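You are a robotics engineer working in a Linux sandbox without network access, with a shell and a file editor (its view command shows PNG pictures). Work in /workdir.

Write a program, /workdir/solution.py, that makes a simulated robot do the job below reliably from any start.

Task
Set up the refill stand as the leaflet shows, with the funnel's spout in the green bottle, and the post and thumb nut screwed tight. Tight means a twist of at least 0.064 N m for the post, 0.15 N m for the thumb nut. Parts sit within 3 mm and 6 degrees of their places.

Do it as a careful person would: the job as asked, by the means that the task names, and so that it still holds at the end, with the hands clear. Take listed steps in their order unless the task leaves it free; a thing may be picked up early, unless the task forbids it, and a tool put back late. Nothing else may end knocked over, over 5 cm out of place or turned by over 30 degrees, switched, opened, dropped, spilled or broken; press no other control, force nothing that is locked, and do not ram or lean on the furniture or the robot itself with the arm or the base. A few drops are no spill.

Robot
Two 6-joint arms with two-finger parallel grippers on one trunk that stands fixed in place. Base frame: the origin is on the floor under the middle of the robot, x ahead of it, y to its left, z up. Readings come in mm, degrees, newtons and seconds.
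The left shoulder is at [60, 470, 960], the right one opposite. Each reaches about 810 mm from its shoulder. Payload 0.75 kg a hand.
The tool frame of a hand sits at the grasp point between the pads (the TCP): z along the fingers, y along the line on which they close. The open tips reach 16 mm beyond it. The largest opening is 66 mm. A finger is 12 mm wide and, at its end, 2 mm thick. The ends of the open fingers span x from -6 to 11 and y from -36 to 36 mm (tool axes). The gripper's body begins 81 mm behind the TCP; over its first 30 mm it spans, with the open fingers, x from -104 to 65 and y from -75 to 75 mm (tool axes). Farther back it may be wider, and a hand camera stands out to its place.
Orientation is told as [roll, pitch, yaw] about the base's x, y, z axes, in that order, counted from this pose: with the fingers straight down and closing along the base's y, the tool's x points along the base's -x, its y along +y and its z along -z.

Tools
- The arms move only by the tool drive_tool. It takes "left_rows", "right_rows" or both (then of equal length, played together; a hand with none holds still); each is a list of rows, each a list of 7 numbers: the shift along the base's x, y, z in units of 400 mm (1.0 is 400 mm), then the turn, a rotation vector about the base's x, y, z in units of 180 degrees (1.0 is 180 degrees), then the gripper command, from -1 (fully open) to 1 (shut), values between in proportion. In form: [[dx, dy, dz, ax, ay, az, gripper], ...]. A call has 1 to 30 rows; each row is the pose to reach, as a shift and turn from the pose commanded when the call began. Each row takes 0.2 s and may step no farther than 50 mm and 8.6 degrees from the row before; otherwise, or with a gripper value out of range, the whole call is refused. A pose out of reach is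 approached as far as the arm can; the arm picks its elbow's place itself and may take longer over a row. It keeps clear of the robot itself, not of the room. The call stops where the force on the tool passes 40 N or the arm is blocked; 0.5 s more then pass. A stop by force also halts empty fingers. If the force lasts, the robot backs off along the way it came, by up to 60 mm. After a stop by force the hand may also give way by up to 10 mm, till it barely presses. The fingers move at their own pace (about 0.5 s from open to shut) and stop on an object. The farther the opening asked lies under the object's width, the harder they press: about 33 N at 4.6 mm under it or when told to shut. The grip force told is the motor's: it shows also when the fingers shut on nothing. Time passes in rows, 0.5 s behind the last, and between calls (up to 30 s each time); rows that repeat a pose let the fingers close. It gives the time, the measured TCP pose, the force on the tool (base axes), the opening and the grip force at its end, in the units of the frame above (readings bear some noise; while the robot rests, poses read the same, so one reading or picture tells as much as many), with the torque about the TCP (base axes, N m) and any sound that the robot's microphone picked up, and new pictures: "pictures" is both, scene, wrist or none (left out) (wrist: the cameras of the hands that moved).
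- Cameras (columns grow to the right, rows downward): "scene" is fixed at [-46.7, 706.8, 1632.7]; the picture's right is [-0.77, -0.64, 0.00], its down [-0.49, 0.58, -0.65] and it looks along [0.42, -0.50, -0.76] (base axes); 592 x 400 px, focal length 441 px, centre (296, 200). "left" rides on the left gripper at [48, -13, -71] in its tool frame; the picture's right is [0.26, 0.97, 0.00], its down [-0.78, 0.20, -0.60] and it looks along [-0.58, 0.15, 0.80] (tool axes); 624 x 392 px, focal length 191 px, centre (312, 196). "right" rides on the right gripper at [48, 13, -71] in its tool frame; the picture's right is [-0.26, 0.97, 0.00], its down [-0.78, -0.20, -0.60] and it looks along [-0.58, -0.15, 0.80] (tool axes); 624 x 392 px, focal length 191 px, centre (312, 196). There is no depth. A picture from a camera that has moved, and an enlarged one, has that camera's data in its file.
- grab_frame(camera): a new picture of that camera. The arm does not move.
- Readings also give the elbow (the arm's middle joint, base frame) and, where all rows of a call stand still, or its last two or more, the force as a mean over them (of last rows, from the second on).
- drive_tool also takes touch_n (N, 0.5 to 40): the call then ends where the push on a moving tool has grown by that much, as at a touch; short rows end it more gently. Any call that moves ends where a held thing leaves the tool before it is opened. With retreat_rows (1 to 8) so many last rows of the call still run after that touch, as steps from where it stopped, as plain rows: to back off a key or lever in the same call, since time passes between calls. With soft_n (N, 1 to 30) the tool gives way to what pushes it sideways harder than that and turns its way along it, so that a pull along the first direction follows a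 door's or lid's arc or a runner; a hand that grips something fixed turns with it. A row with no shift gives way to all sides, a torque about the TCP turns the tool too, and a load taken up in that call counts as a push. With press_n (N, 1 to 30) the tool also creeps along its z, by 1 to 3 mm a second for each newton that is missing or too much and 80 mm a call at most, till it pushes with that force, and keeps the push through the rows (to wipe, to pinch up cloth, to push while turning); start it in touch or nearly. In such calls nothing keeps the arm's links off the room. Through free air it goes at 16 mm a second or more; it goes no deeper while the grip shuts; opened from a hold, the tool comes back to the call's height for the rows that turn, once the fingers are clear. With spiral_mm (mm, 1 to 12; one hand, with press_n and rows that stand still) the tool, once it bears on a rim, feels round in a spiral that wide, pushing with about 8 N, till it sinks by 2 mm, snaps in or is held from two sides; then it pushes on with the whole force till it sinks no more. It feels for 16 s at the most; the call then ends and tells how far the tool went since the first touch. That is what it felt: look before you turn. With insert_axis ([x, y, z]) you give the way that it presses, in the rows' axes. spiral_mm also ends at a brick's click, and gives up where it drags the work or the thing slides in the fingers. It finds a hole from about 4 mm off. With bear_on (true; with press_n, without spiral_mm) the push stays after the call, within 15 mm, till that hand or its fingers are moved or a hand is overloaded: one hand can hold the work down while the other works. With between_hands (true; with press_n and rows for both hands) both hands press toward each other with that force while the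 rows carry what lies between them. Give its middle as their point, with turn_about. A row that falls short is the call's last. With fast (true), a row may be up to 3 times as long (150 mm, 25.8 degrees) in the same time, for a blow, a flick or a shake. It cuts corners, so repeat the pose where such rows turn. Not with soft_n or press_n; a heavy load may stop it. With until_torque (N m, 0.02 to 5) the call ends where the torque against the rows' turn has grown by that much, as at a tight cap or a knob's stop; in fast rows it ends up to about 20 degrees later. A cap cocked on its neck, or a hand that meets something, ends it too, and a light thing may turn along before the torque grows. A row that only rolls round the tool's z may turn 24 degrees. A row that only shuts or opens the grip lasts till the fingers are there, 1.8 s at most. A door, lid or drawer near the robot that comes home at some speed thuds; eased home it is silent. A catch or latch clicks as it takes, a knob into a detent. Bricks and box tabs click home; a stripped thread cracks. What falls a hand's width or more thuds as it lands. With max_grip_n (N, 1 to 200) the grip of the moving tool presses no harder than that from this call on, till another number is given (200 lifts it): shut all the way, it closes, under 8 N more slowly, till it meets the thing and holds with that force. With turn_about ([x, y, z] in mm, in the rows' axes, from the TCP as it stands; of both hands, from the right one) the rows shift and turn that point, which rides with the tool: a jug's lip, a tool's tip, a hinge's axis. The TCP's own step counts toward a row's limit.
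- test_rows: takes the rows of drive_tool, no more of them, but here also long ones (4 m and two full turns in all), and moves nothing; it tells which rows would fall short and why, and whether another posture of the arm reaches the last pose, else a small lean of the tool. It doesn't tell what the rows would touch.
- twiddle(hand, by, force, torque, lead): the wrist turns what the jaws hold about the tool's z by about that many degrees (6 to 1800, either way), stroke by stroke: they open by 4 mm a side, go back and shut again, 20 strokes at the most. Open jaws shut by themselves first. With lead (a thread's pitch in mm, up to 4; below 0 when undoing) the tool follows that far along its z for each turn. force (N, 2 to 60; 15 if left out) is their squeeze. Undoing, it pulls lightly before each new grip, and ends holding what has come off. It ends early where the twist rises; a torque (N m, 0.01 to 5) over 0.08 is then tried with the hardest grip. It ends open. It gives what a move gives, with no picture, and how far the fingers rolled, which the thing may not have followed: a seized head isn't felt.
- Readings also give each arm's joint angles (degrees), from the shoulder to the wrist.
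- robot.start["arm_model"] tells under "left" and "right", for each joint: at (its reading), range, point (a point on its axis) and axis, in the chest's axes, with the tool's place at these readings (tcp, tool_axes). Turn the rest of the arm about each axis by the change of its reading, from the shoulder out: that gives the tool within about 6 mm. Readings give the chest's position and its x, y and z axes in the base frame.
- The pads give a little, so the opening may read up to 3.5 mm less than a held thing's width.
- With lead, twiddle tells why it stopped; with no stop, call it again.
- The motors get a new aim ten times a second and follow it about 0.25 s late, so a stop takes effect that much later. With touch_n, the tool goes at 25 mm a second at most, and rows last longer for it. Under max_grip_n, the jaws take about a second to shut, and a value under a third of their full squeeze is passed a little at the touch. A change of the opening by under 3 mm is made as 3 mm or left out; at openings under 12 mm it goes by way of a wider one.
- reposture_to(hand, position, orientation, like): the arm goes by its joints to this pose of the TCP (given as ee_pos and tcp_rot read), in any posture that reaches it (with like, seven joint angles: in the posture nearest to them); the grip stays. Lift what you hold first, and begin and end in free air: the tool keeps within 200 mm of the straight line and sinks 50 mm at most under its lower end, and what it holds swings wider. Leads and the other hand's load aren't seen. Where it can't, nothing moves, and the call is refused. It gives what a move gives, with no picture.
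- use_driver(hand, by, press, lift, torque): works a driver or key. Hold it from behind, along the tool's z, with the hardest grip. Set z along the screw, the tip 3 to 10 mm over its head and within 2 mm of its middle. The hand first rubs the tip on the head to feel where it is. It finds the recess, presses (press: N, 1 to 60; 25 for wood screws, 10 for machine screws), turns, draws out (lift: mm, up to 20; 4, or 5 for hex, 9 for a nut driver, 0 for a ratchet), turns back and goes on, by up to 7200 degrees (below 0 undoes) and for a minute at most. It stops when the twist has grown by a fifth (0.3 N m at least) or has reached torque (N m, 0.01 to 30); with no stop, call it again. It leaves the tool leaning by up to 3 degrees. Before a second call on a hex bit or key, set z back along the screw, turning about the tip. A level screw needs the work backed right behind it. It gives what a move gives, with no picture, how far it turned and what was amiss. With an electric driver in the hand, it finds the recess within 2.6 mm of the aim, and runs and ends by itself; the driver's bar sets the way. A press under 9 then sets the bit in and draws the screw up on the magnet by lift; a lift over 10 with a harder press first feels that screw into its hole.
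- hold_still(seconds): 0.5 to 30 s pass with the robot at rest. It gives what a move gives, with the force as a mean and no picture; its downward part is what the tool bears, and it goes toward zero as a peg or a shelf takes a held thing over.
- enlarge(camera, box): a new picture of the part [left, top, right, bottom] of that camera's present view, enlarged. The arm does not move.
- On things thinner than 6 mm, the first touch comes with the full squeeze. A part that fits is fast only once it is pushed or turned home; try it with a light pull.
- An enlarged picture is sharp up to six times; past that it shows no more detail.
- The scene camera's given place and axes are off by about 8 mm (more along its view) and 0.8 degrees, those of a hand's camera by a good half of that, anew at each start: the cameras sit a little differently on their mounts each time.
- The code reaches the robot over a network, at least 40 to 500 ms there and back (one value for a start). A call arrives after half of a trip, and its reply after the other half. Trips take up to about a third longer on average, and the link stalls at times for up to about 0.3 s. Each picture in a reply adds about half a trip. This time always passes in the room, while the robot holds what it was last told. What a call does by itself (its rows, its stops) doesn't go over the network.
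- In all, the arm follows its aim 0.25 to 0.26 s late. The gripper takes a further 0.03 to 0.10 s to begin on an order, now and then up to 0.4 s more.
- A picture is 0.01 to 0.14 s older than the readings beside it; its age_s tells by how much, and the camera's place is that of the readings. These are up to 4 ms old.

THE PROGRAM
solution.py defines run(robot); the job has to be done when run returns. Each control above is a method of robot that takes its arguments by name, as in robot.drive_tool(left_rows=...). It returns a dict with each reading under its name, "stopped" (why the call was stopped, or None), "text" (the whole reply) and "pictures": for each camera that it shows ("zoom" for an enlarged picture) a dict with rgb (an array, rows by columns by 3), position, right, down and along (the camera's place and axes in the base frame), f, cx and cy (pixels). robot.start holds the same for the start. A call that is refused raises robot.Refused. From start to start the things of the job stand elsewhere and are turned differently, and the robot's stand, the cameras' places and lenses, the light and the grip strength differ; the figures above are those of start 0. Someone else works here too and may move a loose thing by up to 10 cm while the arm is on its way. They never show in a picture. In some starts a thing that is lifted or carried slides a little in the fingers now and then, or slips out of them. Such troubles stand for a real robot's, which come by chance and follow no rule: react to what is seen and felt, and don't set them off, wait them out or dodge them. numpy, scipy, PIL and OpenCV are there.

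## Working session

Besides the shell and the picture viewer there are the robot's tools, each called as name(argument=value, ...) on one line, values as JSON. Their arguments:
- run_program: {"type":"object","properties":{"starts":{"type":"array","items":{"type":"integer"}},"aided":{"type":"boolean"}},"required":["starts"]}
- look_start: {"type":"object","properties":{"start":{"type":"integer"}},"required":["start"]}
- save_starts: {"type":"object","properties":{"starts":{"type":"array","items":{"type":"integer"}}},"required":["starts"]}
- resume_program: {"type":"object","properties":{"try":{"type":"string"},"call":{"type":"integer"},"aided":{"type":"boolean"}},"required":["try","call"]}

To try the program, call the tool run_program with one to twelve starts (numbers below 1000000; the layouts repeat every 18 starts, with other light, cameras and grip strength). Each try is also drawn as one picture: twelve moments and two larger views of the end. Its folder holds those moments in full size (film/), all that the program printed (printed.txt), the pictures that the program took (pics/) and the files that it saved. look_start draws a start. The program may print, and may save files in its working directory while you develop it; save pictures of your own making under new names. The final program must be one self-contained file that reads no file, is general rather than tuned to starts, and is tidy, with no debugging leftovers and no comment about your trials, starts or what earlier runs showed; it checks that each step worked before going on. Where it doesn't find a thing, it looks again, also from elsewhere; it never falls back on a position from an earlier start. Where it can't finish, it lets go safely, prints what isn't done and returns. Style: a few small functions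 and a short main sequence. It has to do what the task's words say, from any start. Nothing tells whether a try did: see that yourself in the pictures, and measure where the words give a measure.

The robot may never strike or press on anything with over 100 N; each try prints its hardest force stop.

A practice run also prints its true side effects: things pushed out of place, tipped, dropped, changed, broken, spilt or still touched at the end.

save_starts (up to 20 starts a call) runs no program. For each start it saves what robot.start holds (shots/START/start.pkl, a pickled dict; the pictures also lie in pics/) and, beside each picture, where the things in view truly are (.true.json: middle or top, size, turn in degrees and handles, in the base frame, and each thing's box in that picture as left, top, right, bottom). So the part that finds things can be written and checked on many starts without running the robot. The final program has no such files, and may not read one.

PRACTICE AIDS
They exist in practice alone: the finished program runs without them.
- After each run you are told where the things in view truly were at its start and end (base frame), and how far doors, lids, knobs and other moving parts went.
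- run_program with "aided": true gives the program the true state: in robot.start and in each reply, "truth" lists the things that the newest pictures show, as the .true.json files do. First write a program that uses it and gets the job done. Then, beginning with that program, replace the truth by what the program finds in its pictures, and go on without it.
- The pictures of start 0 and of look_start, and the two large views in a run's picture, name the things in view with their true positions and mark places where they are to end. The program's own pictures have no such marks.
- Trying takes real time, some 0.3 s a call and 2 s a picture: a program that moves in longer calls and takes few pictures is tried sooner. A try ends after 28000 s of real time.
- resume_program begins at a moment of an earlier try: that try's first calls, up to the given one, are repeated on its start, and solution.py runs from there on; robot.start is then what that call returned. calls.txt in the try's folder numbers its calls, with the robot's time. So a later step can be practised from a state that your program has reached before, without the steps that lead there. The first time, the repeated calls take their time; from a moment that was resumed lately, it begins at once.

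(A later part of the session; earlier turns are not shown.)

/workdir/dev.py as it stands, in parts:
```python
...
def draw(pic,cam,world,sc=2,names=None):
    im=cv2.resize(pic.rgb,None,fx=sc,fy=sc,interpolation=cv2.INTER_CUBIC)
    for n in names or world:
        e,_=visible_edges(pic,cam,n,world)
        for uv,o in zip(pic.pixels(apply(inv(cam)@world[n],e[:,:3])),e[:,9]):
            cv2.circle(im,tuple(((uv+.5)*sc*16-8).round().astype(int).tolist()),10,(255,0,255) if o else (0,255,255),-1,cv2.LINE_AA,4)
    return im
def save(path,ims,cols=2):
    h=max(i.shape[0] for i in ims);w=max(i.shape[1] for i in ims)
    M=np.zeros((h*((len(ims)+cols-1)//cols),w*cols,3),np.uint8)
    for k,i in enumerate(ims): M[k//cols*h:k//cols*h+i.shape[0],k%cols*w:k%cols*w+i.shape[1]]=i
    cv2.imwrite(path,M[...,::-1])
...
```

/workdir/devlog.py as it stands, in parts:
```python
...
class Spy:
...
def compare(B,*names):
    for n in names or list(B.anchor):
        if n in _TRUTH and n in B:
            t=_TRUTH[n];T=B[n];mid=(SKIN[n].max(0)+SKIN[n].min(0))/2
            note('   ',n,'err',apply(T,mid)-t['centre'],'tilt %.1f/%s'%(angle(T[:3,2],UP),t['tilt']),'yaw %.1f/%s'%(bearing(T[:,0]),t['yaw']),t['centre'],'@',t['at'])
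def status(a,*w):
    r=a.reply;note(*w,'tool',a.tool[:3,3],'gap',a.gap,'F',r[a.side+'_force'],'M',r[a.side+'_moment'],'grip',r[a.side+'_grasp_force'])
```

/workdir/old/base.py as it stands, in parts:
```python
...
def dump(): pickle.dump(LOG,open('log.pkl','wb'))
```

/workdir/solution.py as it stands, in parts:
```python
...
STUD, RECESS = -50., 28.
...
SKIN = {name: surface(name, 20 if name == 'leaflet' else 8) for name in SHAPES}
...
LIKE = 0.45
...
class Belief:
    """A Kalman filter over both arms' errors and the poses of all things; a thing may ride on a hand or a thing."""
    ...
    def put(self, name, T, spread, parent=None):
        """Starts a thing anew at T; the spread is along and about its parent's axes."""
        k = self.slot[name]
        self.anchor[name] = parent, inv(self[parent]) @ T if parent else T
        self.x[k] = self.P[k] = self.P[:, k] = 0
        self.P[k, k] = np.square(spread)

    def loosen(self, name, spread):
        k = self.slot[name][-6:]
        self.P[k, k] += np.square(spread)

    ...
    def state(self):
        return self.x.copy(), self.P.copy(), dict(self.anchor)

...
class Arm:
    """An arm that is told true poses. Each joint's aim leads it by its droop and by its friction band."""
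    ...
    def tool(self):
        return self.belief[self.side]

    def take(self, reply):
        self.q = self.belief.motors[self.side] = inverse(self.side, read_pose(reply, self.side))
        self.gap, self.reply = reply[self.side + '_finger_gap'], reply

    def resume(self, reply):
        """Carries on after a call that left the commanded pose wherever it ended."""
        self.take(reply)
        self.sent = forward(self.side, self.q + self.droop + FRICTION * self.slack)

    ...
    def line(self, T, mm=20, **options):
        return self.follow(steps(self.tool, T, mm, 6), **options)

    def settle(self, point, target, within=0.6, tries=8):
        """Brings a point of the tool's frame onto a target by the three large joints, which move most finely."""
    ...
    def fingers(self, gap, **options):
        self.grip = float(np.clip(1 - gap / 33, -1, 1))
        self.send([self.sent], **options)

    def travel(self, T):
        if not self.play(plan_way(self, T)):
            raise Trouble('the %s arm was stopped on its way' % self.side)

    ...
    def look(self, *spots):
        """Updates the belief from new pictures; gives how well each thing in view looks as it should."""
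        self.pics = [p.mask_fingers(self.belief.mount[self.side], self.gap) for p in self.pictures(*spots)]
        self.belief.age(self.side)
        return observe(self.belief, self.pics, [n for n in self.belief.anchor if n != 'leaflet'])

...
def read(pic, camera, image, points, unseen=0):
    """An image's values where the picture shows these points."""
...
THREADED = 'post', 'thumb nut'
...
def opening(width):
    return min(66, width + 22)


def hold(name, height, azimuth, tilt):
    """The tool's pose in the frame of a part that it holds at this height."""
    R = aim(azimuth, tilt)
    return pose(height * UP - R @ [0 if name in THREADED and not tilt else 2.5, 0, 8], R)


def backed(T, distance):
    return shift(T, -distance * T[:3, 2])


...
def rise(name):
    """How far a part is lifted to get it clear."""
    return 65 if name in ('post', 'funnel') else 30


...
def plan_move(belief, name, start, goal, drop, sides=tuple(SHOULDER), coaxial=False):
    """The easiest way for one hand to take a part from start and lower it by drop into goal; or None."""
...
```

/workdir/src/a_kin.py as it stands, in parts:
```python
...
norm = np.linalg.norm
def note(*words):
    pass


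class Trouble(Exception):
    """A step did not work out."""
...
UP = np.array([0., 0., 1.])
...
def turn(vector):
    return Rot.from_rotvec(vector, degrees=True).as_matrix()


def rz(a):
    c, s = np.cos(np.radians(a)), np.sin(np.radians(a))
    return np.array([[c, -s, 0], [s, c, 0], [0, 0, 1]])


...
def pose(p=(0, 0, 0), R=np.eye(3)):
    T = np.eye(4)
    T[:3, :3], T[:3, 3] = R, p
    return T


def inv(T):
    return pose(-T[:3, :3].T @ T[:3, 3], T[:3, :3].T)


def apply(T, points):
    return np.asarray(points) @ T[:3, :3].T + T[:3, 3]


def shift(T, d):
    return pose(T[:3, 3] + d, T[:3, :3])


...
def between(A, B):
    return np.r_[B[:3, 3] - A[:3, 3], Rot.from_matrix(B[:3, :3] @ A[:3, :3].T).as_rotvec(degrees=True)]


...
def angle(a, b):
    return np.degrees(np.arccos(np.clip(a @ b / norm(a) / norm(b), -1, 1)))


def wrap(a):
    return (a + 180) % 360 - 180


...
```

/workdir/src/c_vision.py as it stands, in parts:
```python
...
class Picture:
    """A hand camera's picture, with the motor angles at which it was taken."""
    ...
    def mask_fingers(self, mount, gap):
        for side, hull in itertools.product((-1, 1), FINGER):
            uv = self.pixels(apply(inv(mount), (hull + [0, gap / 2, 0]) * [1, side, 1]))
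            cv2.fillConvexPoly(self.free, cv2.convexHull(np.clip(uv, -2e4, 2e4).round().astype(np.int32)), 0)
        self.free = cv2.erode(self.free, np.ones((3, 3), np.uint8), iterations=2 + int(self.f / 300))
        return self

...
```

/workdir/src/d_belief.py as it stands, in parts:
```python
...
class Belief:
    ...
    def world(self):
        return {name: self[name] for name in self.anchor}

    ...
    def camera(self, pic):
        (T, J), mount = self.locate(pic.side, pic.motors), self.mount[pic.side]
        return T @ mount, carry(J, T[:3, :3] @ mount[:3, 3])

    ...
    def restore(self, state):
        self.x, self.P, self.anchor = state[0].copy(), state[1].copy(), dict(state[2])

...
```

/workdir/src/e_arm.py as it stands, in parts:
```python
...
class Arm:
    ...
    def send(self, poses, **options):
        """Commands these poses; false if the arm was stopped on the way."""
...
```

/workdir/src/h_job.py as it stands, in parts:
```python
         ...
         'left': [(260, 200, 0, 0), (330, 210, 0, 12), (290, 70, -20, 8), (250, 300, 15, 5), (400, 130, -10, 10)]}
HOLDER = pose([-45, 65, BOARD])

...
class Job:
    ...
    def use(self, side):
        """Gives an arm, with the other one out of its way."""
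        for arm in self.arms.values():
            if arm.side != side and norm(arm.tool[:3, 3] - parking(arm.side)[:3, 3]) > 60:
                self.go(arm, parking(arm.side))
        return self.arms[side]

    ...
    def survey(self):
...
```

View /workdir/v/a.png

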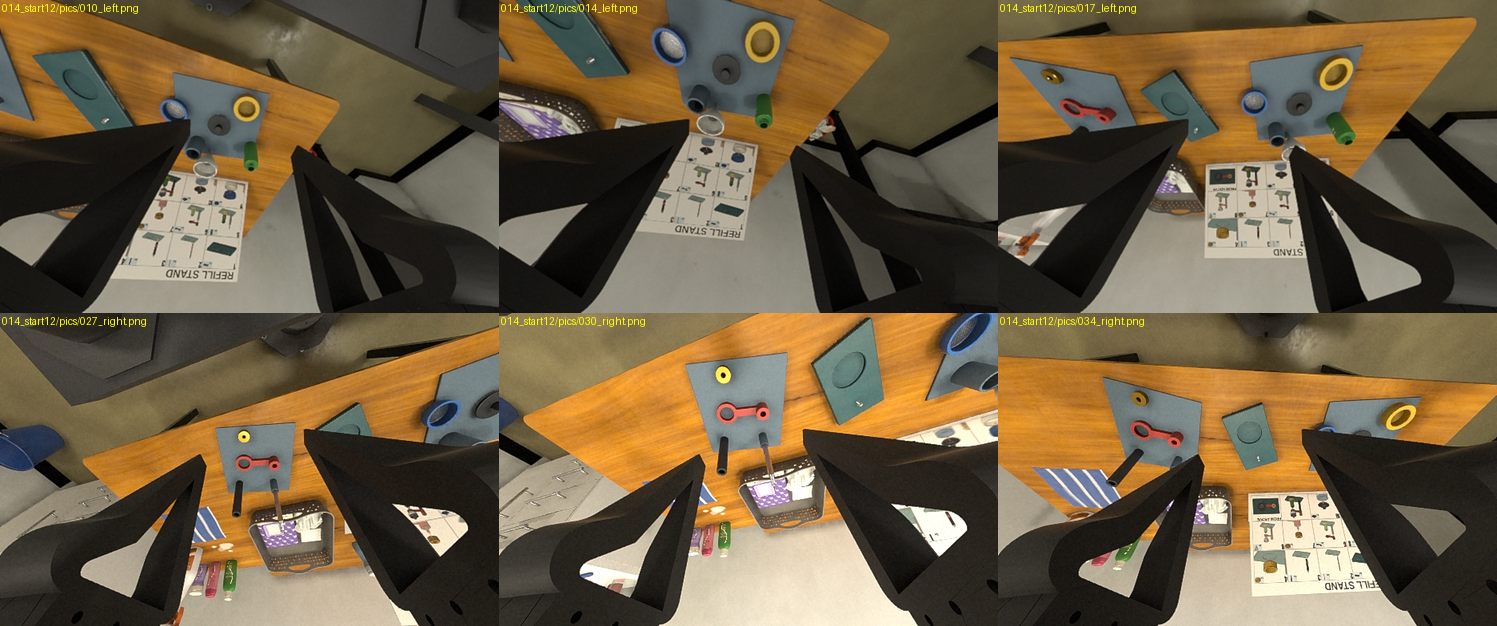

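```bash
cd /workdir
cat >> src/h_job.py <<'E'

    def see(self, arm, name, *spots):
        """Looks, and insists that the thing is where it is believed to be."""
        skin = apply(self.belief[name], SKIN[name])
        scores = arm.look(*spots or [(skin.mean(0), 8 + norm(np.ptp(skin, axis=0)) / 2.4)])
        if scores.get(name, 0) <= LIKE:
            raise Trouble('the %s is not where it was' % name)

    def pick(self, arm, name, plan):
        belief, (height, width, tilt) = self.belief, plan.grip
        grasp = hold(name, height, plan.pick, tilt)
        arm.fingers(opening(width))
        arm.travel(backed(belief[name] @ grasp, 50))
        for back in (22, 0):
            self.see(arm, name)
            target = backed(belief[name] @ grasp, back)
            arm.line(target, mm=10)
            note('settled', arm.settle(np.zeros(3), target[:3, 3], 1.2, 4), between(arm.tool, target))
        T = belief[name]
        arm.fingers(0, max_grip_n=20)
        arm.take(self.robot.hold_still(seconds=0.5))
        note('gripped', name, arm.gap, (inv(arm.tool) @ T)[:3, 3])
        if not -4.5 < arm.gap - width < 2.5:
            raise Trouble('the %s is not gripped' % name)
        off = apply(inv(arm.tool) @ T, height * UP)[1]
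        belief.put(name, shift(T, -off * arm.tool[:3, 1]), [2, 2, 1.5, 2, 3, 2], arm.side)
        arm.held = name
        arm.line(shift(arm.tool, rise(name) * UP), mm=10)
        self.see(arm, name)
        note('in hand', (inv(arm.tool) @ belief[name])[:3, 3], (inv(arm.tool) @ belief[name])[:3, 2], arm.gap)

    def seat(self, name):
        mate, x, z, _ = SEATS[name]
        T = self.belief[mate] @ pose([x, 0, z])
        R = self.belief['foot'][:3, :3]
        return pose(T[:3, 3], swing(R[:, 2], T[:3, 2]) @ R)

    def tool_for(self, arm, plan, goal, height):
        """The tool's pose that has the held part this high over a goal."""
        name, carried = arm.held, inv(arm.tool) @ self.belief[arm.held]
        R = (goal @ hold(name, plan.grip[0], plan.place, plan.grip[2]) @ carried)[:3, :3]
        R = goal[:3, :3] if name == 'ring arm' else swing(R[:, 2], goal[:3, 2]) @ R
        return pose(apply(goal, height * UP), R) @ inv(carried)

    def offset(self, name):
        """Where a part is in the frame of its seat."""
        return (inv(self.seat(name)) @ self.belief[name])[:3, 3]

    def insert(self, arm, name, plan):
        belief, drop = self.belief, SEATS[name][3]

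        def aim_at(height):
            return self.tool_for(arm, plan, self.seat(name), height)

        def line_up(height):
            self.see(arm, name, (apply(self.seat(name), drop * UP), 45))
            point = (inv(arm.tool) @ belief[name])[:3, 3]
            note('before', self.offset(name))
            note('lined up', arm.settle(point, apply(self.seat(name), height * UP)), self.offset(name), angle(belief[name][:3, 2], UP))

        arm.travel(aim_at(drop + 18))
        self.see(arm, name, (apply(self.seat(name), drop * UP), 45))
        arm.line(aim_at(drop + 4), mm=5)
        line_up(drop + 3)
        for height in sorted({max(drop - 7, -3), max(drop - 35, -3), -3}, reverse=True):
            if name in THREADED and height < drop - 7:
                break
            arm.line(shift(arm.tool, apply(self.seat(name), height * UP) - belief[name][:3, 3]), mm=6, free=False)
            status(arm, 'down to', height, self.offset(name))
        belief.loosen(name, [1, 1, 1, 1, 1, 1])
        arm.look((apply(self.seat(name), drop * UP), 45))
        note('seen', self.offset(name), angle(belief[name][:3, 2], UP))

    def release(self, arm, name, width):
        belief = self.belief
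        T, arm.held = belief[name], None
        arm.fingers(opening(width))
        belief.put(name, T, [1.5, 1.5, 2, 1.5, 1.5, 2], 'foot')
        arm.line(backed(arm.tool, 50), mm=12)
        self.see(arm, name)
        note('released', name, self.offset(name), angle(belief[name][:3, 2], UP))
E
python3 - <<'E'
s=open('/workdir/src/h_job.py').read()
s=s.replace("HOLDER =","""# For each part: its mate, its seat's x and z in the mate's frame, and how far it sinks from the first touch.
SEATS = {'post': ('foot', STUD, 16, 14), 'sleeve': ('post', 0, 0, 166), 'cup': ('foot', RECESS, 10, 6),
         'bottle': ('cup', 0, 0, 24), 'ring arm': ('post', 0, 118, 48), 'thumb nut': ('post', 0, 148, 18),
         'funnel': ('ring arm', RECESS - STUD, -36, 46), 'strainer': ('funnel', 0, 74.5, 9.5),
         'lid': ('strainer', 0, 15, 6)}
HOLDER =""")
open('/workdir/src/h_job.py','w').write(s)
s=open('/workdir/src/a_kin.py').read()
s=s.replace("def wrap(a)",'''def swing(a, b):
    """The least turn that takes direction a to b."""
    axis = np.cross(a, b)
    return turn(axis / (norm(axis) + 1e-12) * angle(a, b))


def wrap(a)''')
open('/workdir/src/a_kin.py','w').write(s)
E
cat >> devlog.py <<'E'
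_views=Job.views
def _spyviews(self,side,which):
    pics=_views(self,side,which)
    pickle.dump(dict(pics=[dict(rgb=cv2.imencode('.png',p.rgb)[1],f=p.f,cx=p.centre[0]+.5,cy=p.centre[1]+.5,q=p.motors) for p in pics],side=side,gap=self.arms[side].gap,state=self.belief.state(),motors=dict(self.belief.motors),mount=self.belief.mount,truth=dict(_TRUTH)),open('views%04d.pkl'%_NOW[1],'wb'))
    return pics
Job.views=_spyviews
def checkpoint(J,label):
    J.robot.hold_still(seconds=.5)
    st=dict(belief=J.belief.__dict__,arms={s:{k:v for k,v in a.__dict__.items() if k not in('robot','belief','pics','reply')} for s,a in J.arms.items()},job={k:v for k,v in J.__dict__.items() if k not in('robot','belief','arms')},call=_NOW[1])
    pickle.dump(st,open('state%04d.pkl'%_NOW[1],'wb'));note('CHECKPOINT',label,_NOW[1])
def revive(robot,blob):
    import base64,zlib
    st=pickle.loads(zlib.decompress(base64.b64decode(blob)));J=Job.__new__(Job);J.robot=Spy(robot);J.__dict__.update(st['job']);_NOW[1]=st['call']
    J.belief=Belief();J.belief.__dict__.update(st['belief']);J.arms={}
    for s,d in st['arms'].items():
        a=J.arms[s]=Arm.__new__(Arm);a.__dict__.update(d);a.robot=J.robot;a.belief=J.belief;a.reply=robot.start
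    return J
E
cat > tools/build.py <<'E'
import sys,glob,base64,zlib
src=''.join(open(f).read() for f in sorted(glob.glob('/workdir/src/*.py'))).rstrip()+'\n'
for f in sys.argv[1:]:
    if f.endswith('.pkl'): src+='\nBLOB=%r\n'%base64.b64encode(zlib.compress(open('/workdir/'+f,'rb').read()))
    else: src+='\n\n'+open('/workdir/'+f).read()
open('/workdir/solution.py','w').write(src)
E
cat > exp.py <<'E'
def run(robot):
    J=Job(Spy(robot));B=J.belief
    J.survey();compare(B);checkpoint(J,'survey')
    name='post'
    plan=plan_move(B,name,B[name],J.seat(name),SEATS[name][3],coaxial=True);note(plan)
    a=J.use(plan.side)
    J.pick(a,name,plan);compare(B,name);checkpoint(J,'picked')
    J.insert(a,name,plan);compare(B,name,'foot');checkpoint(J,'inserted')
    for k in range(4):
        r=J.robot.twiddle(hand=a.side,by=360 if k==0 else 1800,force=15,lead=1.25,torque=0.1);a.resume(r);status(a,'twiddled')
        if k==0: a.held=None;B.put(name,B[name],[1,1,3,2,2,1],'foot')
        B.loosen(name,[.5,.5,4,1,1,0]);a.look((apply(B['foot'],[STUD,0,20]),30));note(J.offset(name));compare(B,name,'foot')
    checkpoint(J,'screwed')
E
python3 tools/build.py devlog.py exp.py
```

```text
(no output)
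```

run_program(starts=[3], aided=true)

```text
start 3: the program ran to its end; ended at 291 s after 87 calls; force stops 0; side effects: none; picture: runs/015_start3/film.png
truly, at the start (base frame, mm): stand foot middle [296.0, -90.0, 765.0], turned 168.0 degrees; spacer sleeve middle [363.0, -364.0, 815.0], turned -84.0 degrees; ring arm middle [285.0, -246.0, 771.0], turned 82.0 degrees; bottle cup middle [247.0, 281.0, 767.0], turned -167.0 degrees; refill bottle middle [326.0, 208.0, 802.0], turned -74.0 degrees; funnel middle [362.0, 78.0, 798.0], turned -116.0 degrees; strainer middle [267.0, 83.0, 766.0], turned 137.0 degrees; funnel lid middle [241.0, 194.0, 770.0], turned 82.0 degrees; post middle [352.0, -265.0, 839.0], turned -84.0 degrees; thumb nut middle [272.0, -406.0, 763.0], turned 124.0 degrees; funnel board middle [280.0, 171.0, 781.0], turned -84.0 degrees; refill stand leaflet middle [583.0, 141.0, 883.0], turned -85.0 degrees; post board middle [292.0, -317.0, 775.0], turned -84.0 degrees; crumpled wet wipe middle [544.0, -226.0, 762.0], its own corners [[478.0, -187.0, 778.0], [510.0, -263.0, 753.0], [580.0, -280.0, 770.0], [569.0, -183.0, 753.0]], 54% lying open; fresh wet wipe middle [589.0, -341.0, 760.0], its own corners [[514.0, -323.0, 760.0], [514.0, -360.0, 760.0], [664.0, -360.0, 760.0], [664.0, -322.0, 760.0]], 65% lying open; pack of wet wipes middle [590.0, -342.0, 759.0]
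truly, at the end (base frame, mm): stand foot middle [298.0, -94.0, 765.0], turned 165.0 degrees; spacer sleeve middle [363.0, -364.0, 815.0], turned -84.0 degrees; ring arm middle [285.0, -246.0, 771.0], turned 82.0 degrees; bottle cup middle [247.0, 281.0, 767.0], turned -167.0 degrees; refill bottle middle [326.0, 208.0, 802.0], turned -74.0 degrees; funnel middle [362.0, 78.0, 798.0], turned -116.0 degrees; strainer middle [267.0, 83.0, 766.0], turned 137.0 degrees; funnel lid middle [241.0, 194.0, 770.0], turned 82.0 degrees; post middle [346.0, -107.0, 849.0], turned 158.0 degrees; thumb nut middle [272.0, -406.0, 763.0], turned 124.0 degrees; post board middle [292.0, -317.0, 775.0], turned -84.0 degrees; crumpled wet wipe middle [544.0, -226.0, 762.0], its own corners [[478.0, -187.0, 778.0], [510.0, -263.0, 753.0], [580.0, -280.0, 770.0], [569.0, -183.0, 753.0]], 54% lying open; funnel board middle [280.0, 171.0, 781.0], turned -84.0 degrees; refill stand leaflet middle [583.0, 141.0, 883.0], turned -85.0 degrees; plastic basket middle [623.0, -294.0, 788.0], turned -90.0 degrees; folded wet wipe middle [658.0, -220.0, 755.0], its own corners [[625.0, -182.0, 753.0], [624.0, -182.0, 753.0], [625.0, -183.0, 754.0], [626.0, -183.0, 754.0]], 27% lying open
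truly, parts that move: elbow rub flip lid turns from 0 (shut) to 150 (open) degrees: -0 at the start, -0 to -0 on the way, -0 at the end; night lotion flip lid turns from 0 (shut) to 150 (open) degrees: -0 at the start, -0 to -0 on the way, -0 at the end
```

```bash
cd /workdir && cat runs/015_start3/log.txt; cat runs/015_start3/printed.txt
```

```text
[15 17s 14r] find funnel board [0.49 0.49 0.48 0.46] 0.68
[29 36s 30r] find post board [0.56 0.56 0.56 0.55] 0.77
[29 36s 34r] find foot [0.73 0.6  0.57 0.57] 0.80
[29 36s 34r] left {funnelB:0.68 postB:0.70 foot:0.71}
[29 36s 34r] right {funnelB:0.56 postB:0.75 foot:0.80}
[29 36s 34r] {post:0.73}
[29 36s 37r] find leaflet [0.71 0.71 0.7  0.69] 0.82
[29 36s 38r] find cup [0.72 0.63 0.31 0.26] 0.81
[29 36s 40r] find bottle [0.78 0.52 0.43 0.31] 0.66
[29 36s 40r] find strainer [0.75 0.75 0.43 0.42] 0.79
[29 36s 44r] find funnel [0.69 0.34 0.32 0.31] 0.73
[29 36s 45r] find lid [0.56 0.2  0.2  0.19] 0.55
[29 36s 47r] find sleeve [0.79 0.79 0.46 0.43] 0.86
[29 36s 49r] find ring arm [0.8  0.75 0.69 0.62] 0.82
[29 36s 50r] find thumb nut [0.68 0.33 0.33 0.33] 0.82
[29 36s 50r]     funnel board err [-0.96  0.98 -0.23] tilt 0.6/0 yaw -83.9/-84.0 [280.0, 171.0, 781.0] @ 29
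[29 36s 50r]     post board err [-2.51 -0.54  0.86] tilt 0.1/0 yaw -83.8/-84.0 [292.0, -317.0, 775.0] @ 29
[29 36s 50r]     foot err [-1.66  0.7  -0.51] tilt 0.2/0 yaw 167.8/168.0 [296.0, -90.0, 765.0] @ 29
[29 36s 50r]     post err [-2.59 -1.06  0.19] tilt 0.2/0 yaw -83.8/-84.0 [352.0, -265.0, 839.0] @ 29
[29 36s 50r]     cup err [-1.51  1.91 -1.01] tilt 6.1/10 yaw -4.7/-167.0 [247.0, 281.0, 767.0] @ 29
[29 36s 50r]     bottle err [-2.22  1.28 -0.2 ] tilt 0.4/0 yaw 2.1/-74.0 [326.0, 208.0, 802.0] @ 29
[29 36s 50r]     strainer err [-2.41  1.14  0.64] tilt 0.6/0 yaw 0.3/137.0 [267.0, 83.0, 766.0] @ 29
[29 36s 50r]     funnel err [-2.21  0.63  0.24] tilt 1.2/0 yaw 0.9/-116.0 [362.0, 78.0, 798.0] @ 29
[29 36s 50r]     lid err [-2.44  1.66  0.25] tilt 0.1/0 yaw -2.2/82.0 [241.0, 194.0, 770.0] @ 29
[29 36s 50r]     sleeve err [-2.78 -1.4  -0.1 ] tilt 0.1/0 yaw 2.3/-84.0 [363.0, -364.0, 815.0] @ 29
[29 36s 50r]     ring arm err [-2.08 -0.28  0.42] tilt 1.5/0 yaw 82.7/82.0 [285.0, -246.0, 771.0] @ 29
[29 36s 50r]     thumb nut err [-3.1  -0.66 -0.81] tilt 1.7/0 yaw -1.7/124.0 [272.0, -406.0, 763.0] @ 29
[30 59s 61r] CHECKPOINT survey 30
[30 59s 61r] Plan(cost=np.float64(5.647800950276307), side='right', grip=(133, 12, 0), pick=np.int64(120), place=np.int64(165))
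[35 63s 65r] look right {postB:0.75 foot:0.79 post:0.75 strainer:0.64 sleeve:0.85 ringarm:0.72}
[40 70s 68r] settled 0.63 [-0.61 -0.15 -0.09  0.27  0.02 -0.42]
[43 71s 70r] look right {postB:0.75 foot:0.80 post:0.76 strainer:0.72 sleeve:0.85 ringarm:0.71}
[45 74s 72r] settled 0.93 [ 0.53 -0.24  1.81 -0.22 -0.27  0.66]
[47 77s 76r] gripped post 11.20 [  0.39  -0.46 139.17]
[51 80s 81r] look right {funnelB:0.79 postB:0.72 foot:0.80 post:0.76 bottle:0.85 strainer:0.66 funnel:0.72 sleeve:0.85 ringarm:0.74}
[51 80s 81r] in hand [  0.61  -0.25 142.34] [-0.03 -0.   -1.  ] 11.20
[51 80s 81r]     post err [-0.01 -0.08 -2.08] tilt 1.4/0 yaw -83.9/-85.0 [352.0, -263.0, 902.0] @ 51
[52 82s 82r] CHECKPOINT picked 52
[56 87s 87r] look right {postB:0.80 foot:0.85 post:0.76 ringarm:0.84 thumbnut:0.83}
[60 90s 91r] look right {postB:0.84 foot:0.85 post:0.75 ringarm:0.83 thumbnut:0.83}
[60 90s 91r] before [ 0.65  1.6  15.23]
[65 96s 96r] lined up 0.39 [-0.17  0.33 16.68] 0.26
[66 97s 97r] down to 7 [0.97 2.05 7.55] tool [ 341.22 -100.35  913.89] gap 11.20 F [1.2, 0.7, 0.8] M [-0.01, -0.01, 0.01] grip 19.50
[69 98s 99r] look right {postB:0.83 foot:0.85 post:0.75 ringarm:0.82 thumbnut:0.82}
[69 98s 99r] seen [0.14 0.46 8.14] 0.66
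[69 98s 99r]     post err [-2.03 -0.49 -0.48] tilt 0.7/1 yaw -143.2/-148.0 [344.0, -100.0, 857.0] @ 69
[69 98s 99r]     foot err [-1.76  0.73 -0.4 ] tilt 0.2/0 yaw 167.8/168.0 [296.0, -90.0, 765.0] @ 69
[70 100s 100r] CHECKPOINT inserted 70
[71 126s 121r] twiddle ['fingers rolled: 360.0', 'strokes: 3']
[71 126s 121r] twiddled tool [343.72 -99.71 914.35] gap 19.30 F [-0.2, 0.2, 0.1] M [0.05, -0.02, -0.03] grip 0.10
[74 127s 123r] look right {postB:0.84 foot:0.85 post:0.76 ringarm:0.84 thumbnut:0.83}
[74 127s 123r] [ 1.32 -0.7  10.68]
[74 127s 123r]     post err [-1.51 -0.49  7.03] tilt 1.5/0 yaw -142.3/-149.0 [345.0, -100.0, 852.0] @ 74
[74 127s 123r]     foot err [-1.76  0.73 -0.39] tilt 0.2/0 yaw 167.8/168.0 [296.0, -90.0, 765.0] @ 74
[75 197s 180r] STOPPED twiddle the twist at the wrist rose to the torque asked for
[75 197s 180r] twiddle ['fingers rolled: 946.0', 'strokes: 7', 'stopped: the twist at the wrist rose to the torque asked for']
[75 197s 180r] twiddled tool [335.69 -94.7  908.16] gap 19.10 F [-0.1, -1.3, -0.6] M [0.05, -0.03, 0.02] grip 0.00
[78 198s 183r] look right {postB:0.69 foot:0.52 post:0.66 sleeve:0.77}
[78 198s 183r] [ 0.84  0.61 10.71]
[78 198s 183r]     post err [-2.3  -0.22  9.96] tilt 4.1/0 yaw -142.4/159.0 [346.0, -106.0, 849.0] @ 78
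[78 198s 183r]     foot err [-2.66  4.41 -0.35] tilt 0.2/0 yaw 167.8/165.0 [297.0, -94.0, 765.0] @ 78
[79 263s 229r] STOPPED twiddle the twist at the wrist rose to the torque asked for
[79 263s 229r] twiddle ['fingers rolled: 64.0', 'strokes: 3', 'stopped: the twist at the wrist rose to the torque asked for']
[79 263s 229r] twiddled tool [ 349.21 -103.36  902.9 ] gap 65.50 F [-2.0, -2.4, -1.0] M [0.06, -0.04, 0.0] grip 0.10
[82 264s 231r] look right {funnelB:0.81 postB:0.77 foot:0.15 post:0.77 cup:0.76 strainer:0.70 funnel:0.75 lid:0.77 sleeve:0.85 ringarm:0.64}
[82 264s 231r] [-2.22  6.32  1.61]
[82 264s 231r]     post err [-2.15  0.47  1.12] tilt 0.2/0 yaw -142.2/159.0 [346.0, -107.0, 849.0] @ 82
[82 264s 231r]     foot err [-3.67  4.67 -0.29] tilt 0.2/0 yaw 167.9/165.0 [298.0, -94.0, 765.0] @ 82
[83 287s 248r] STOPPED twiddle the twist at the wrist rose to the torque asked for
[83 287s 248r] twiddle ['fingers rolled: 34.0', 'strokes: 2', 'stopped: the twist at the wrist rose to the torque asked for']
[83 287s 248r] twiddled tool [ 350.73 -105.54  904.16] gap 36.40 F [-0.5, -1.1, -0.4] M [0.05, -0.05, -0.03] grip 0.10
[86 288s 251r] look right {funnelB:0.82 postB:0.80 foot:0.10 post:0.75 cup:0.78 strainer:0.73 funnel:0.75 lid:0.78 sleeve:0.85 ringarm:0.76}
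[86 288s 251r] [-2.42  6.72  1.6 ]
[86 288s 251r]     post err [-2.14  0.26  1.11] tilt 0.3/0 yaw -142.2/158.0 [346.0, -107.0, 849.0] @ 86
[86 288s 251r]     foot err [-3.66  4.92 -0.29] tilt 0.2/0 yaw 167.9/165.0 [298.0, -94.0, 765.0] @ 86
[87 290s 252r] CHECKPOINT screwed 87
```

View /workdir/runs/015_start3/film.png

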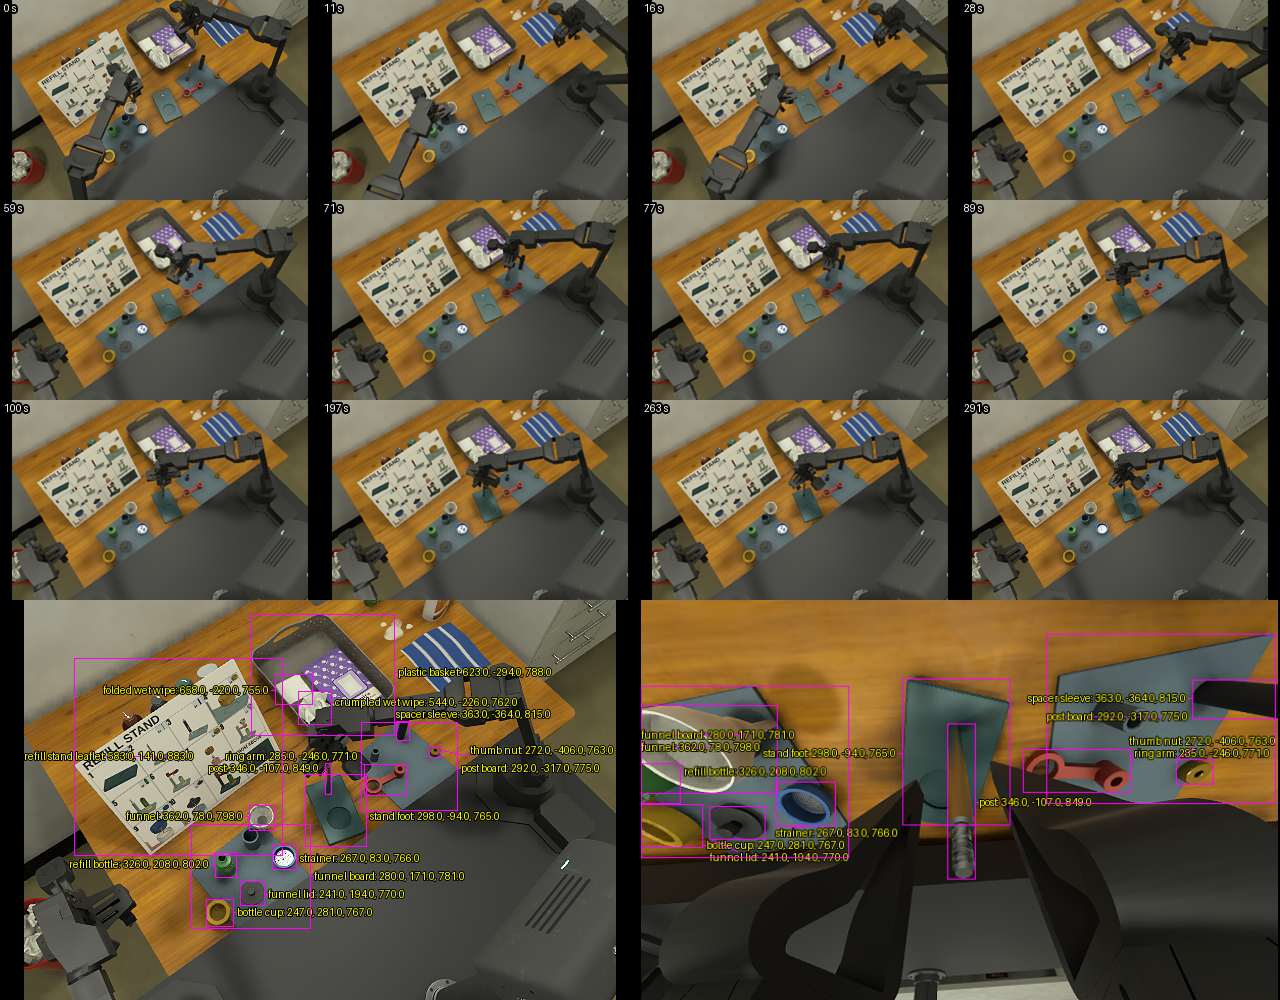

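```bash
cd /workdir && cat > tools/looks.py <<'E'
import sys;sys.path.insert(0,'/workdir')
from dev import *
# usage: looks.py rundir call[:which] ...   (which: w wide, z zoom)
run=sys.argv[1];ims=[]
for a in sys.argv[2:]:
    n,_,w=a.partition(':');B,pics,d=load_look(run,int(n))
    for p in ([pics[0]] if w=='w' else pics[1:] if w=='z' else pics):
        im=draw(p,B.camera(p)[0],B.world(),1);cv2.putText(im,n,(5,20),0,.7,(255,255,255),2);ims.append(im)
if len(ims)>4: ims=[cv2.resize(i,None,fx=.8,fy=.8,interpolation=cv2.INTER_AREA) for i in ims]
save('/workdir/v/a.png',ims,2 if len(ims)<=4 else 3)
E
cat >> dev.py <<'E'
def rundir(run): return glob.glob(f'/workdir/runs/{run}*')[0]
def load_look(run,n,when='after'):
    d=pickle.load(open(f'{rundir(run)}/look{n:04d}.pkl','rb'));B=Belief();B.restore(d[when]);B.motors=d['motors'];B.mount=d['mount']
    pics=[Picture(dict(p,rgb=cv2.imdecode(p['rgb'],1)),d['side'],d['q']).mask_fingers(B.mount[d['side']],d['gap']) for p in d['pics']]
    return B,pics,d
def load_views(f):
    d=pickle.load(open(f,'rb'))
    return d,[Picture(dict(p,rgb=cv2.imdecode(p['rgb'],1)),d['side'],p['q']).mask_fingers(d['mount'][d['side']],d['gap']) for p in d['pics']]
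E
python3 tools/looks.py 015 69 78 82
```

```text
(no output)
```

View /workdir/v/a.png

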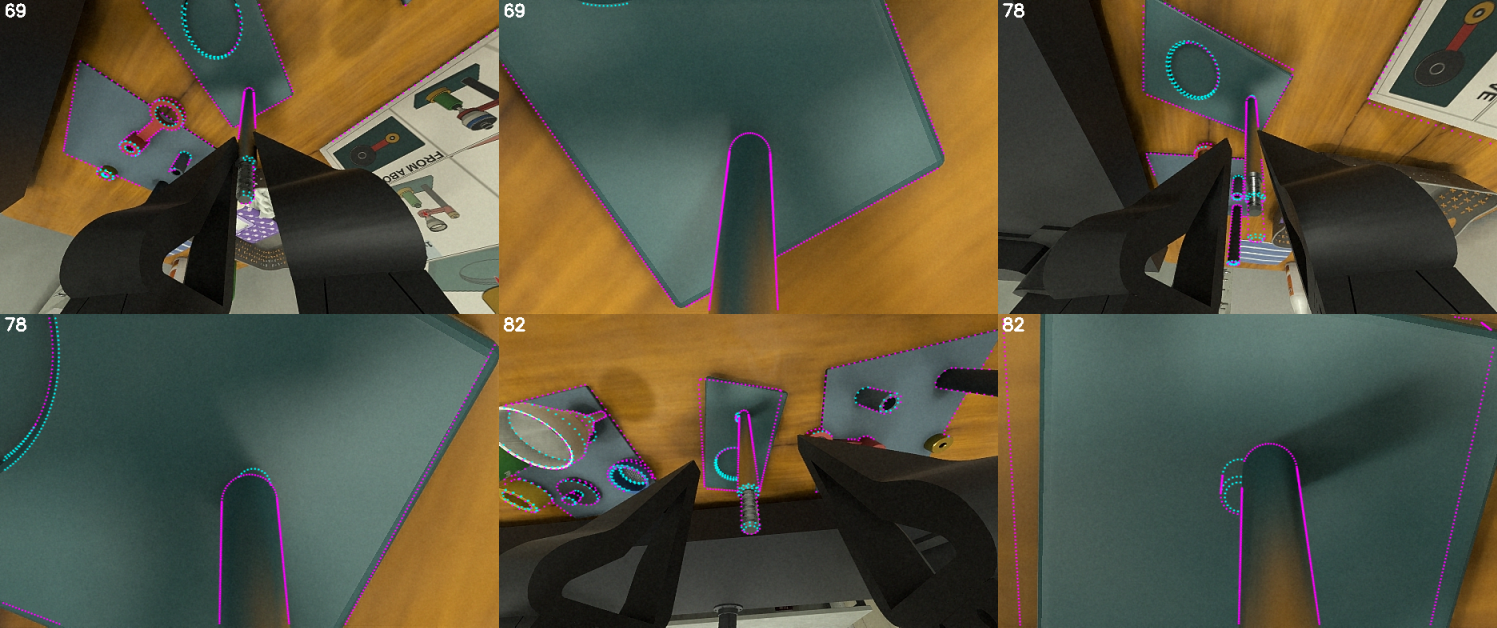

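```bash
cd /workdir && cat > exp.py <<'E'
def run(robot):
    J=revive(robot,BLOB);B=J.belief;a=J.arms['right'];a.held=None
    def st(w):
        r=J.robot.hold_still(seconds=.6);a.take(r);J.robot.grab_frame(camera='right');t=_TRUTH['post'];f=_TRUTH['foot']
        note(w,'tool',a.tool[:3,3],'q6 %.1f'%a.q[5],'gap',a.gap,'F',r['right_force'],'Mz',r['right_moment'][2],'post',t['centre'],t['yaw'],t['tilt'],'foot',f['centre'][:2],f['yaw'])
    def roll(d,dz=0,**k):
        n=int(abs(d)/23)+1;T=a.sent
        ok=a.send([shift(T@pose(R=rz(d*(i+1)/n)),[0,0,dz*(i+1)/n]) for i in range(n)],**k);return ok
    st('start');a.fingers(22);st('open')
    roll(-150-a.q[5]);st('back')
    for k in range(6):
        a.fingers(0,max_grip_n=200);st('shut')
        ok=roll(150-a.q[5],-1,until_torque=0.08);st('rolled')
        if not ok: break
        a.fingers(22);roll(-150-a.q[5])
    print(a.reply['text'])
    for k in range(5):
        roll(4);st('more')
    a.fingers(22);st('open')
E
python3 tools/build.py devlog.py runs/015_start3/state0070.pkl exp.py
```

```text
(no output)
```

resume_program(try="015_start3", call=70, aided=true)

```text
start 3: the program ran to its end; ended at 167 s after 56 calls; force stops 0; side effects: none; picture: runs/016_start3/film.png
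truly, at the start (base frame, mm): stand foot middle [296.0, -90.0, 765.0], turned 168.0 degrees; spacer sleeve middle [363.0, -364.0, 815.0], turned -84.0 degrees; ring arm middle [285.0, -246.0, 771.0], turned 82.0 degrees; bottle cup middle [247.0, 281.0, 767.0], turned -167.0 degrees; refill bottle middle [326.0, 208.0, 802.0], turned -74.0 degrees; funnel middle [362.0, 78.0, 798.0], turned -116.0 degrees; strainer middle [267.0, 83.0, 766.0], turned 137.0 degrees; funnel lid middle [241.0, 194.0, 770.0], turned 82.0 degrees; post middle [352.0, -265.0, 839.0], turned -84.0 degrees; thumb nut middle [272.0, -406.0, 763.0], turned 124.0 degrees; funnel board middle [280.0, 171.0, 781.0], turned -84.0 degrees; refill stand leaflet middle [583.0, 141.0, 883.0], turned -85.0 degrees; post board middle [292.0, -317.0, 775.0], turned -84.0 degrees; crumpled wet wipe middle [544.0, -226.0, 762.0], its own corners [[478.0, -187.0, 778.0], [510.0, -263.0, 753.0], [580.0, -280.0, 770.0], [569.0, -183.0, 753.0]], 54% lying open; fresh wet wipe middle [589.0, -341.0, 760.0], its own corners [[514.0, -323.0, 760.0], [514.0, -360.0, 760.0], [664.0, -360.0, 760.0], [664.0, -322.0, 760.0]], 65% lying open; pack of wet wipes middle [590.0, -342.0, 759.0]
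truly, at the end (base frame, mm): stand foot middle [296.0, -90.0, 765.0], turned 168.0 degrees; spacer sleeve middle [363.0, -364.0, 815.0], turned -84.0 degrees; ring arm middle [285.0, -246.0, 771.0], turned 82.0 degrees; bottle cup middle [247.0, 281.0, 767.0], turned -167.0 degrees; refill bottle middle [326.0, 208.0, 802.0], turned -74.0 degrees; funnel middle [362.0, 78.0, 798.0], turned -116.0 degrees; strainer middle [267.0, 83.0, 766.0], turned 137.0 degrees; funnel lid middle [241.0, 194.0, 770.0], turned 82.0 degrees; post middle [345.0, -100.0, 849.0], turned -145.0 degrees; thumb nut middle [272.0, -406.0, 763.0], turned 124.0 degrees; post board middle [292.0, -317.0, 775.0], turned -84.0 degrees; crumpled wet wipe middle [544.0, -226.0, 762.0], its own corners [[478.0, -187.0, 778.0], [510.0, -263.0, 753.0], [580.0, -280.0, 770.0], [569.0, -183.0, 753.0]], 54% lying open; funnel board middle [280.0, 171.0, 781.0], turned -84.0 degrees; refill stand leaflet middle [583.0, 141.0, 883.0], turned -85.0 degrees; plastic basket middle [623.0, -294.0, 788.0], turned -90.0 degrees; folded wet wipe middle [658.0, -220.0, 755.0], its own corners [[625.0, -182.0, 753.0], [624.0, -182.0, 753.0], [625.0, -183.0, 754.0], [626.0, -183.0, 754.0]], 27% lying open
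truly, parts that move: elbow rub flip lid turns from 0 (shut) to 150 (open) degrees: -0 at the start, -0 to -0 on the way, -0 at the end; night lotion flip lid turns from 0 (shut) to 150 (open) degrees: -0 at the start, -0 to -0 on the way, -0 at the end
time: 152.8
left_ee_pos: [241.8, 444.3, 1082.0]
left_tcp_rot: [-2.6, 0.5, 7.2]
left_force: [-0.3, -0.1, 0.3]
left_mean force: [0.07, -0.02, 0.18]
left_moment: [0.0, 0.0, 0.01]
left_finger_gap: 66.0
left_grasp_force: 0.0
left_joint angles: [5.2, -33.2, 0.0, 116.0, 2.7, 97.2, 12.7]
left_elbow: [-54.0, 479.9, 1244.0]
right_ee_pos: [344.8, -95.5, 906.4]
right_tcp_rot: [0.7, -1.6, 12.6]
right_force: [-0.6, -0.5, 1.6]
right_mean force: [-0.37, -0.75, 1.6]
right_moment: [-0.11, 0.04, -0.04]
right_finger_gap: 10.9
right_grasp_force: 33.0
right_joint angles: [53.0, 25.2, 0.0, 84.2, -0.5, 68.9, 40.6]
right_elbow: [169.1, -324.9, 1206.0]
chest position: [0.0, 0.1, 960.0]
chest axes: [[1.0, 0.0, 0.0], [0.0, 1.0, 0.0], [0.0, 0.0, 1.0]]
```

```bash
cd /workdir && d=$(ls -d runs/* | tail -1); cat $d/log.txt; cat $d/printed.txt
```

```text
[72 102s 68r] start tool [341.32 -99.89 912.6 ] q6 85.0 gap 11.20 F [0.7, 0.6, -0.4] Mz -0.02 post [344.0, -100.0, 856.0] -148.00 1 foot [296.0, -90.0] 168.00
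[75 104s 70r] open tool [ 341.22 -100.39  912.31] q6 84.9 gap 22.20 F [-1.0, -0.5, -0.1] Mz 0.01 post [345.0, -100.0, 853.0] -148.00 0 foot [296.0, -90.0] 168.00
[78 109s 74r] back tool [ 339.34 -101.19  910.34] q6 -150.4 gap 22.20 F [-2.6, -2.0, -0.1] Mz 0.01 post [345.0, -100.0, 853.0] -148.00 0 foot [296.0, -90.0] 168.00
[81 111s 76r] shut tool [ 339.44 -101.09  910.34] q6 -150.4 gap 10.90 F [-2.5, -3.8, 1.7] Mz -0.02 post [345.0, -100.0, 853.0] -148.00 0 foot [296.0, -90.0] 168.00
[84 117s 82r] rolled tool [ 342.6  -103.4   909.41] q6 150.5 gap 10.90 F [-0.7, -4.2, 0.3] Mz 0.06 post [345.0, -100.0, 852.0] -85.00 0 foot [296.0, -90.0] 168.00
[89 124s 87r] shut tool [ 340.03 -101.08  909.61] q6 -151.0 gap 10.90 F [-1.2, -2.7, 0.4] Mz -0.03 post [345.0, -100.0, 852.0] -85.00 0 foot [296.0, -90.0] 168.00
[92 130s 92r] rolled tool [ 342.7  -102.89  908.61] q6 150.4 gap 10.90 F [-1.2, -3.3, -0.2] Mz 0.03 post [345.0, -100.0, 851.0] -27.00 0 foot [296.0, -90.0] 168.00
[97 137s 97r] shut tool [ 340.44 -100.78  908.73] q6 -150.3 gap 10.90 F [-1.1, -3.1, -0.1] Mz -0.03 post [345.0, -100.0, 851.0] -27.00 0 foot [296.0, -90.0] 168.00
[100 142s 102r] rolled tool [ 342.69 -102.48  907.6 ] q6 150.1 gap 10.90 F [-1.1, -3.4, 0.9] Mz 0.00 post [345.0, -100.0, 850.0] 32.00 0 foot [296.0, -90.0] 168.00
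[105 149s 108r] shut tool [ 339.94 -100.78  908.03] q6 -150.4 gap 10.90 F [-1.7, -4.4, 2.5] Mz -0.04 post [345.0, -100.0, 850.0] 32.00 0 foot [296.0, -90.0] 168.00
[106 152s 111r] STOPPED drive_tool stopped in row 11 (right hand): the torque grew by the amount asked; the commanded pose is now the measured one
[108 153s 112r] rolled tool [344.35 -99.33 907.43] q6 40.5 gap 10.90 F [-0.6, -0.5, 1.6] Mz -0.04 post [345.0, -100.0, 849.0] -131.00 0 foot [296.0, -90.0] 168.00
[111 155s 115r] more tool [344.44 -99.43 907.42] q6 43.0 gap 10.90 F [-1.3, -1.2, 0.3] Mz 0.08 post [345.0, -100.0, 849.0] -134.00 0 foot [296.0, -90.0] 168.00
[114 157s 117r] more tool [344.53 -99.53 907.42] q6 47.0 gap 10.90 F [-0.9, -1.1, 1.1] Mz 0.12 post [345.0, -100.0, 849.0] -137.00 0 foot [296.0, -90.0] 168.00
[117 160s 120r] more tool [344.34 -99.83 907.44] q6 50.9 gap 10.90 F [-1.8, -1.2, -4.0] Mz 0.10 post [345.0, -100.0, 849.0] -139.00 0 foot [296.0, -90.0] 168.00
[120 162s 123r] more tool [344.54 -99.73 907.44] q6 54.9 gap 10.90 F [1.0, 0.2, 3.0] Mz 0.10 post [345.0, -100.0, 849.0] -141.00 0 foot [296.0, -90.0] 168.00
[123 164s 126r] more tool [344.14 -99.84 907.35] q6 58.9 gap 10.90 F [-1.0, -1.2, -2.3] Mz 0.08 post [345.0, -100.0, 849.0] -145.00 0 foot [296.0, -90.0] 168.00
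[126 167s 127r] open tool [ 345.06 -100.75  907.45] q6 60.0 gap 22.10 F [-0.9, -3.0, -0.8] Mz 0.02 post [345.0, -100.0, 849.0] -145.00 0 foot [296.0, -90.0] 168.00
time: 152.8
left_ee_pos: [241.8, 444.3, 1082.0]
left_tcp_rot: [-2.6, 0.5, 7.2]
left_force: [-0.3, -0.1, 0.3]
left_mean force: [0.07, -0.02, 0.18]
left_moment: [0.0, 0.0, 0.01]
left_finger_gap: 66.0
left_grasp_force: 0.0
left_joint angles: [5.2, -33.2, 0.0, 116.0, 2.7, 97.2, 12.7]
left_elbow: [-54.0, 479.9, 1244.0]
right_ee_pos: [344.8, -95.5, 906.4]
right_tcp_rot: [0.7, -1.6, 12.6]
right_force: [-0.6, -0.5, 1.6]
right_mean force: [-0.37, -0.75, 1.6]
right_moment: [-0.11, 0.04, -0.04]
right_finger_gap: 10.9
right_grasp_force: 33.0
right_joint angles: [53.0, 25.2, 0.0, 84.2, -0.5, 68.9, 40.6]
right_elbow: [169.1, -324.9, 1206.0]
chest position: [0.0, 0.1, 960.0]
chest axes: [[1.0, 0.0, 0.0], [0.0, 1.0, 0.0], [0.0, 0.0, 1.0]]
```

```bash
cd /workdir && tail -8 runs/016_start3/calls.txt && cat > exp.py <<'E'
def run(robot):
    J=revive(robot,BLOB);B=J.belief;a=J.arms['right'];a.held=None;a.grip=1
    a.resume(J.robot.hold_still(seconds=.5))
    def st(w):
        M=[J.robot.hold_still(seconds=.5) for _ in range(4)];r=M[-1];a.take(r);J.robot.grab_frame(camera='right');t=_TRUTH['post'];f=_TRUTH['foot']
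        note(w,'tool',a.tool[:3,3],'q6 %.1f'%a.q[5],'F',r['right_force'],'Mz',[m['right_moment'][2] for m in M],'post',t['yaw'],'foot',f['centre'][:2],f['yaw'])
    def roll(d,dz=0,**k):
        n=int(abs(d)/23)+1;T=a.sent
        ok=a.send([shift(T@pose(R=rz(d*(i+1)/n)),[0,0,dz*(i+1)/n]) for i in range(n)],**k);return ok
    st('start')
    for k in range(12):
        roll(8);st('more')
    a.fingers(22);st('open')
E
python3 tools/build.py devlog.py runs/015_start3/state0070.pkl exp.py
```

```text
119 162.1 s hold_still
120 162.2 s grab_frame
121 163.1 s drive_tool
122 164.3 s hold_still
123 164.5 s grab_frame
124 165.4 s drive_tool
125 166.7 s hold_still
126 166.8 s grab_frame
```

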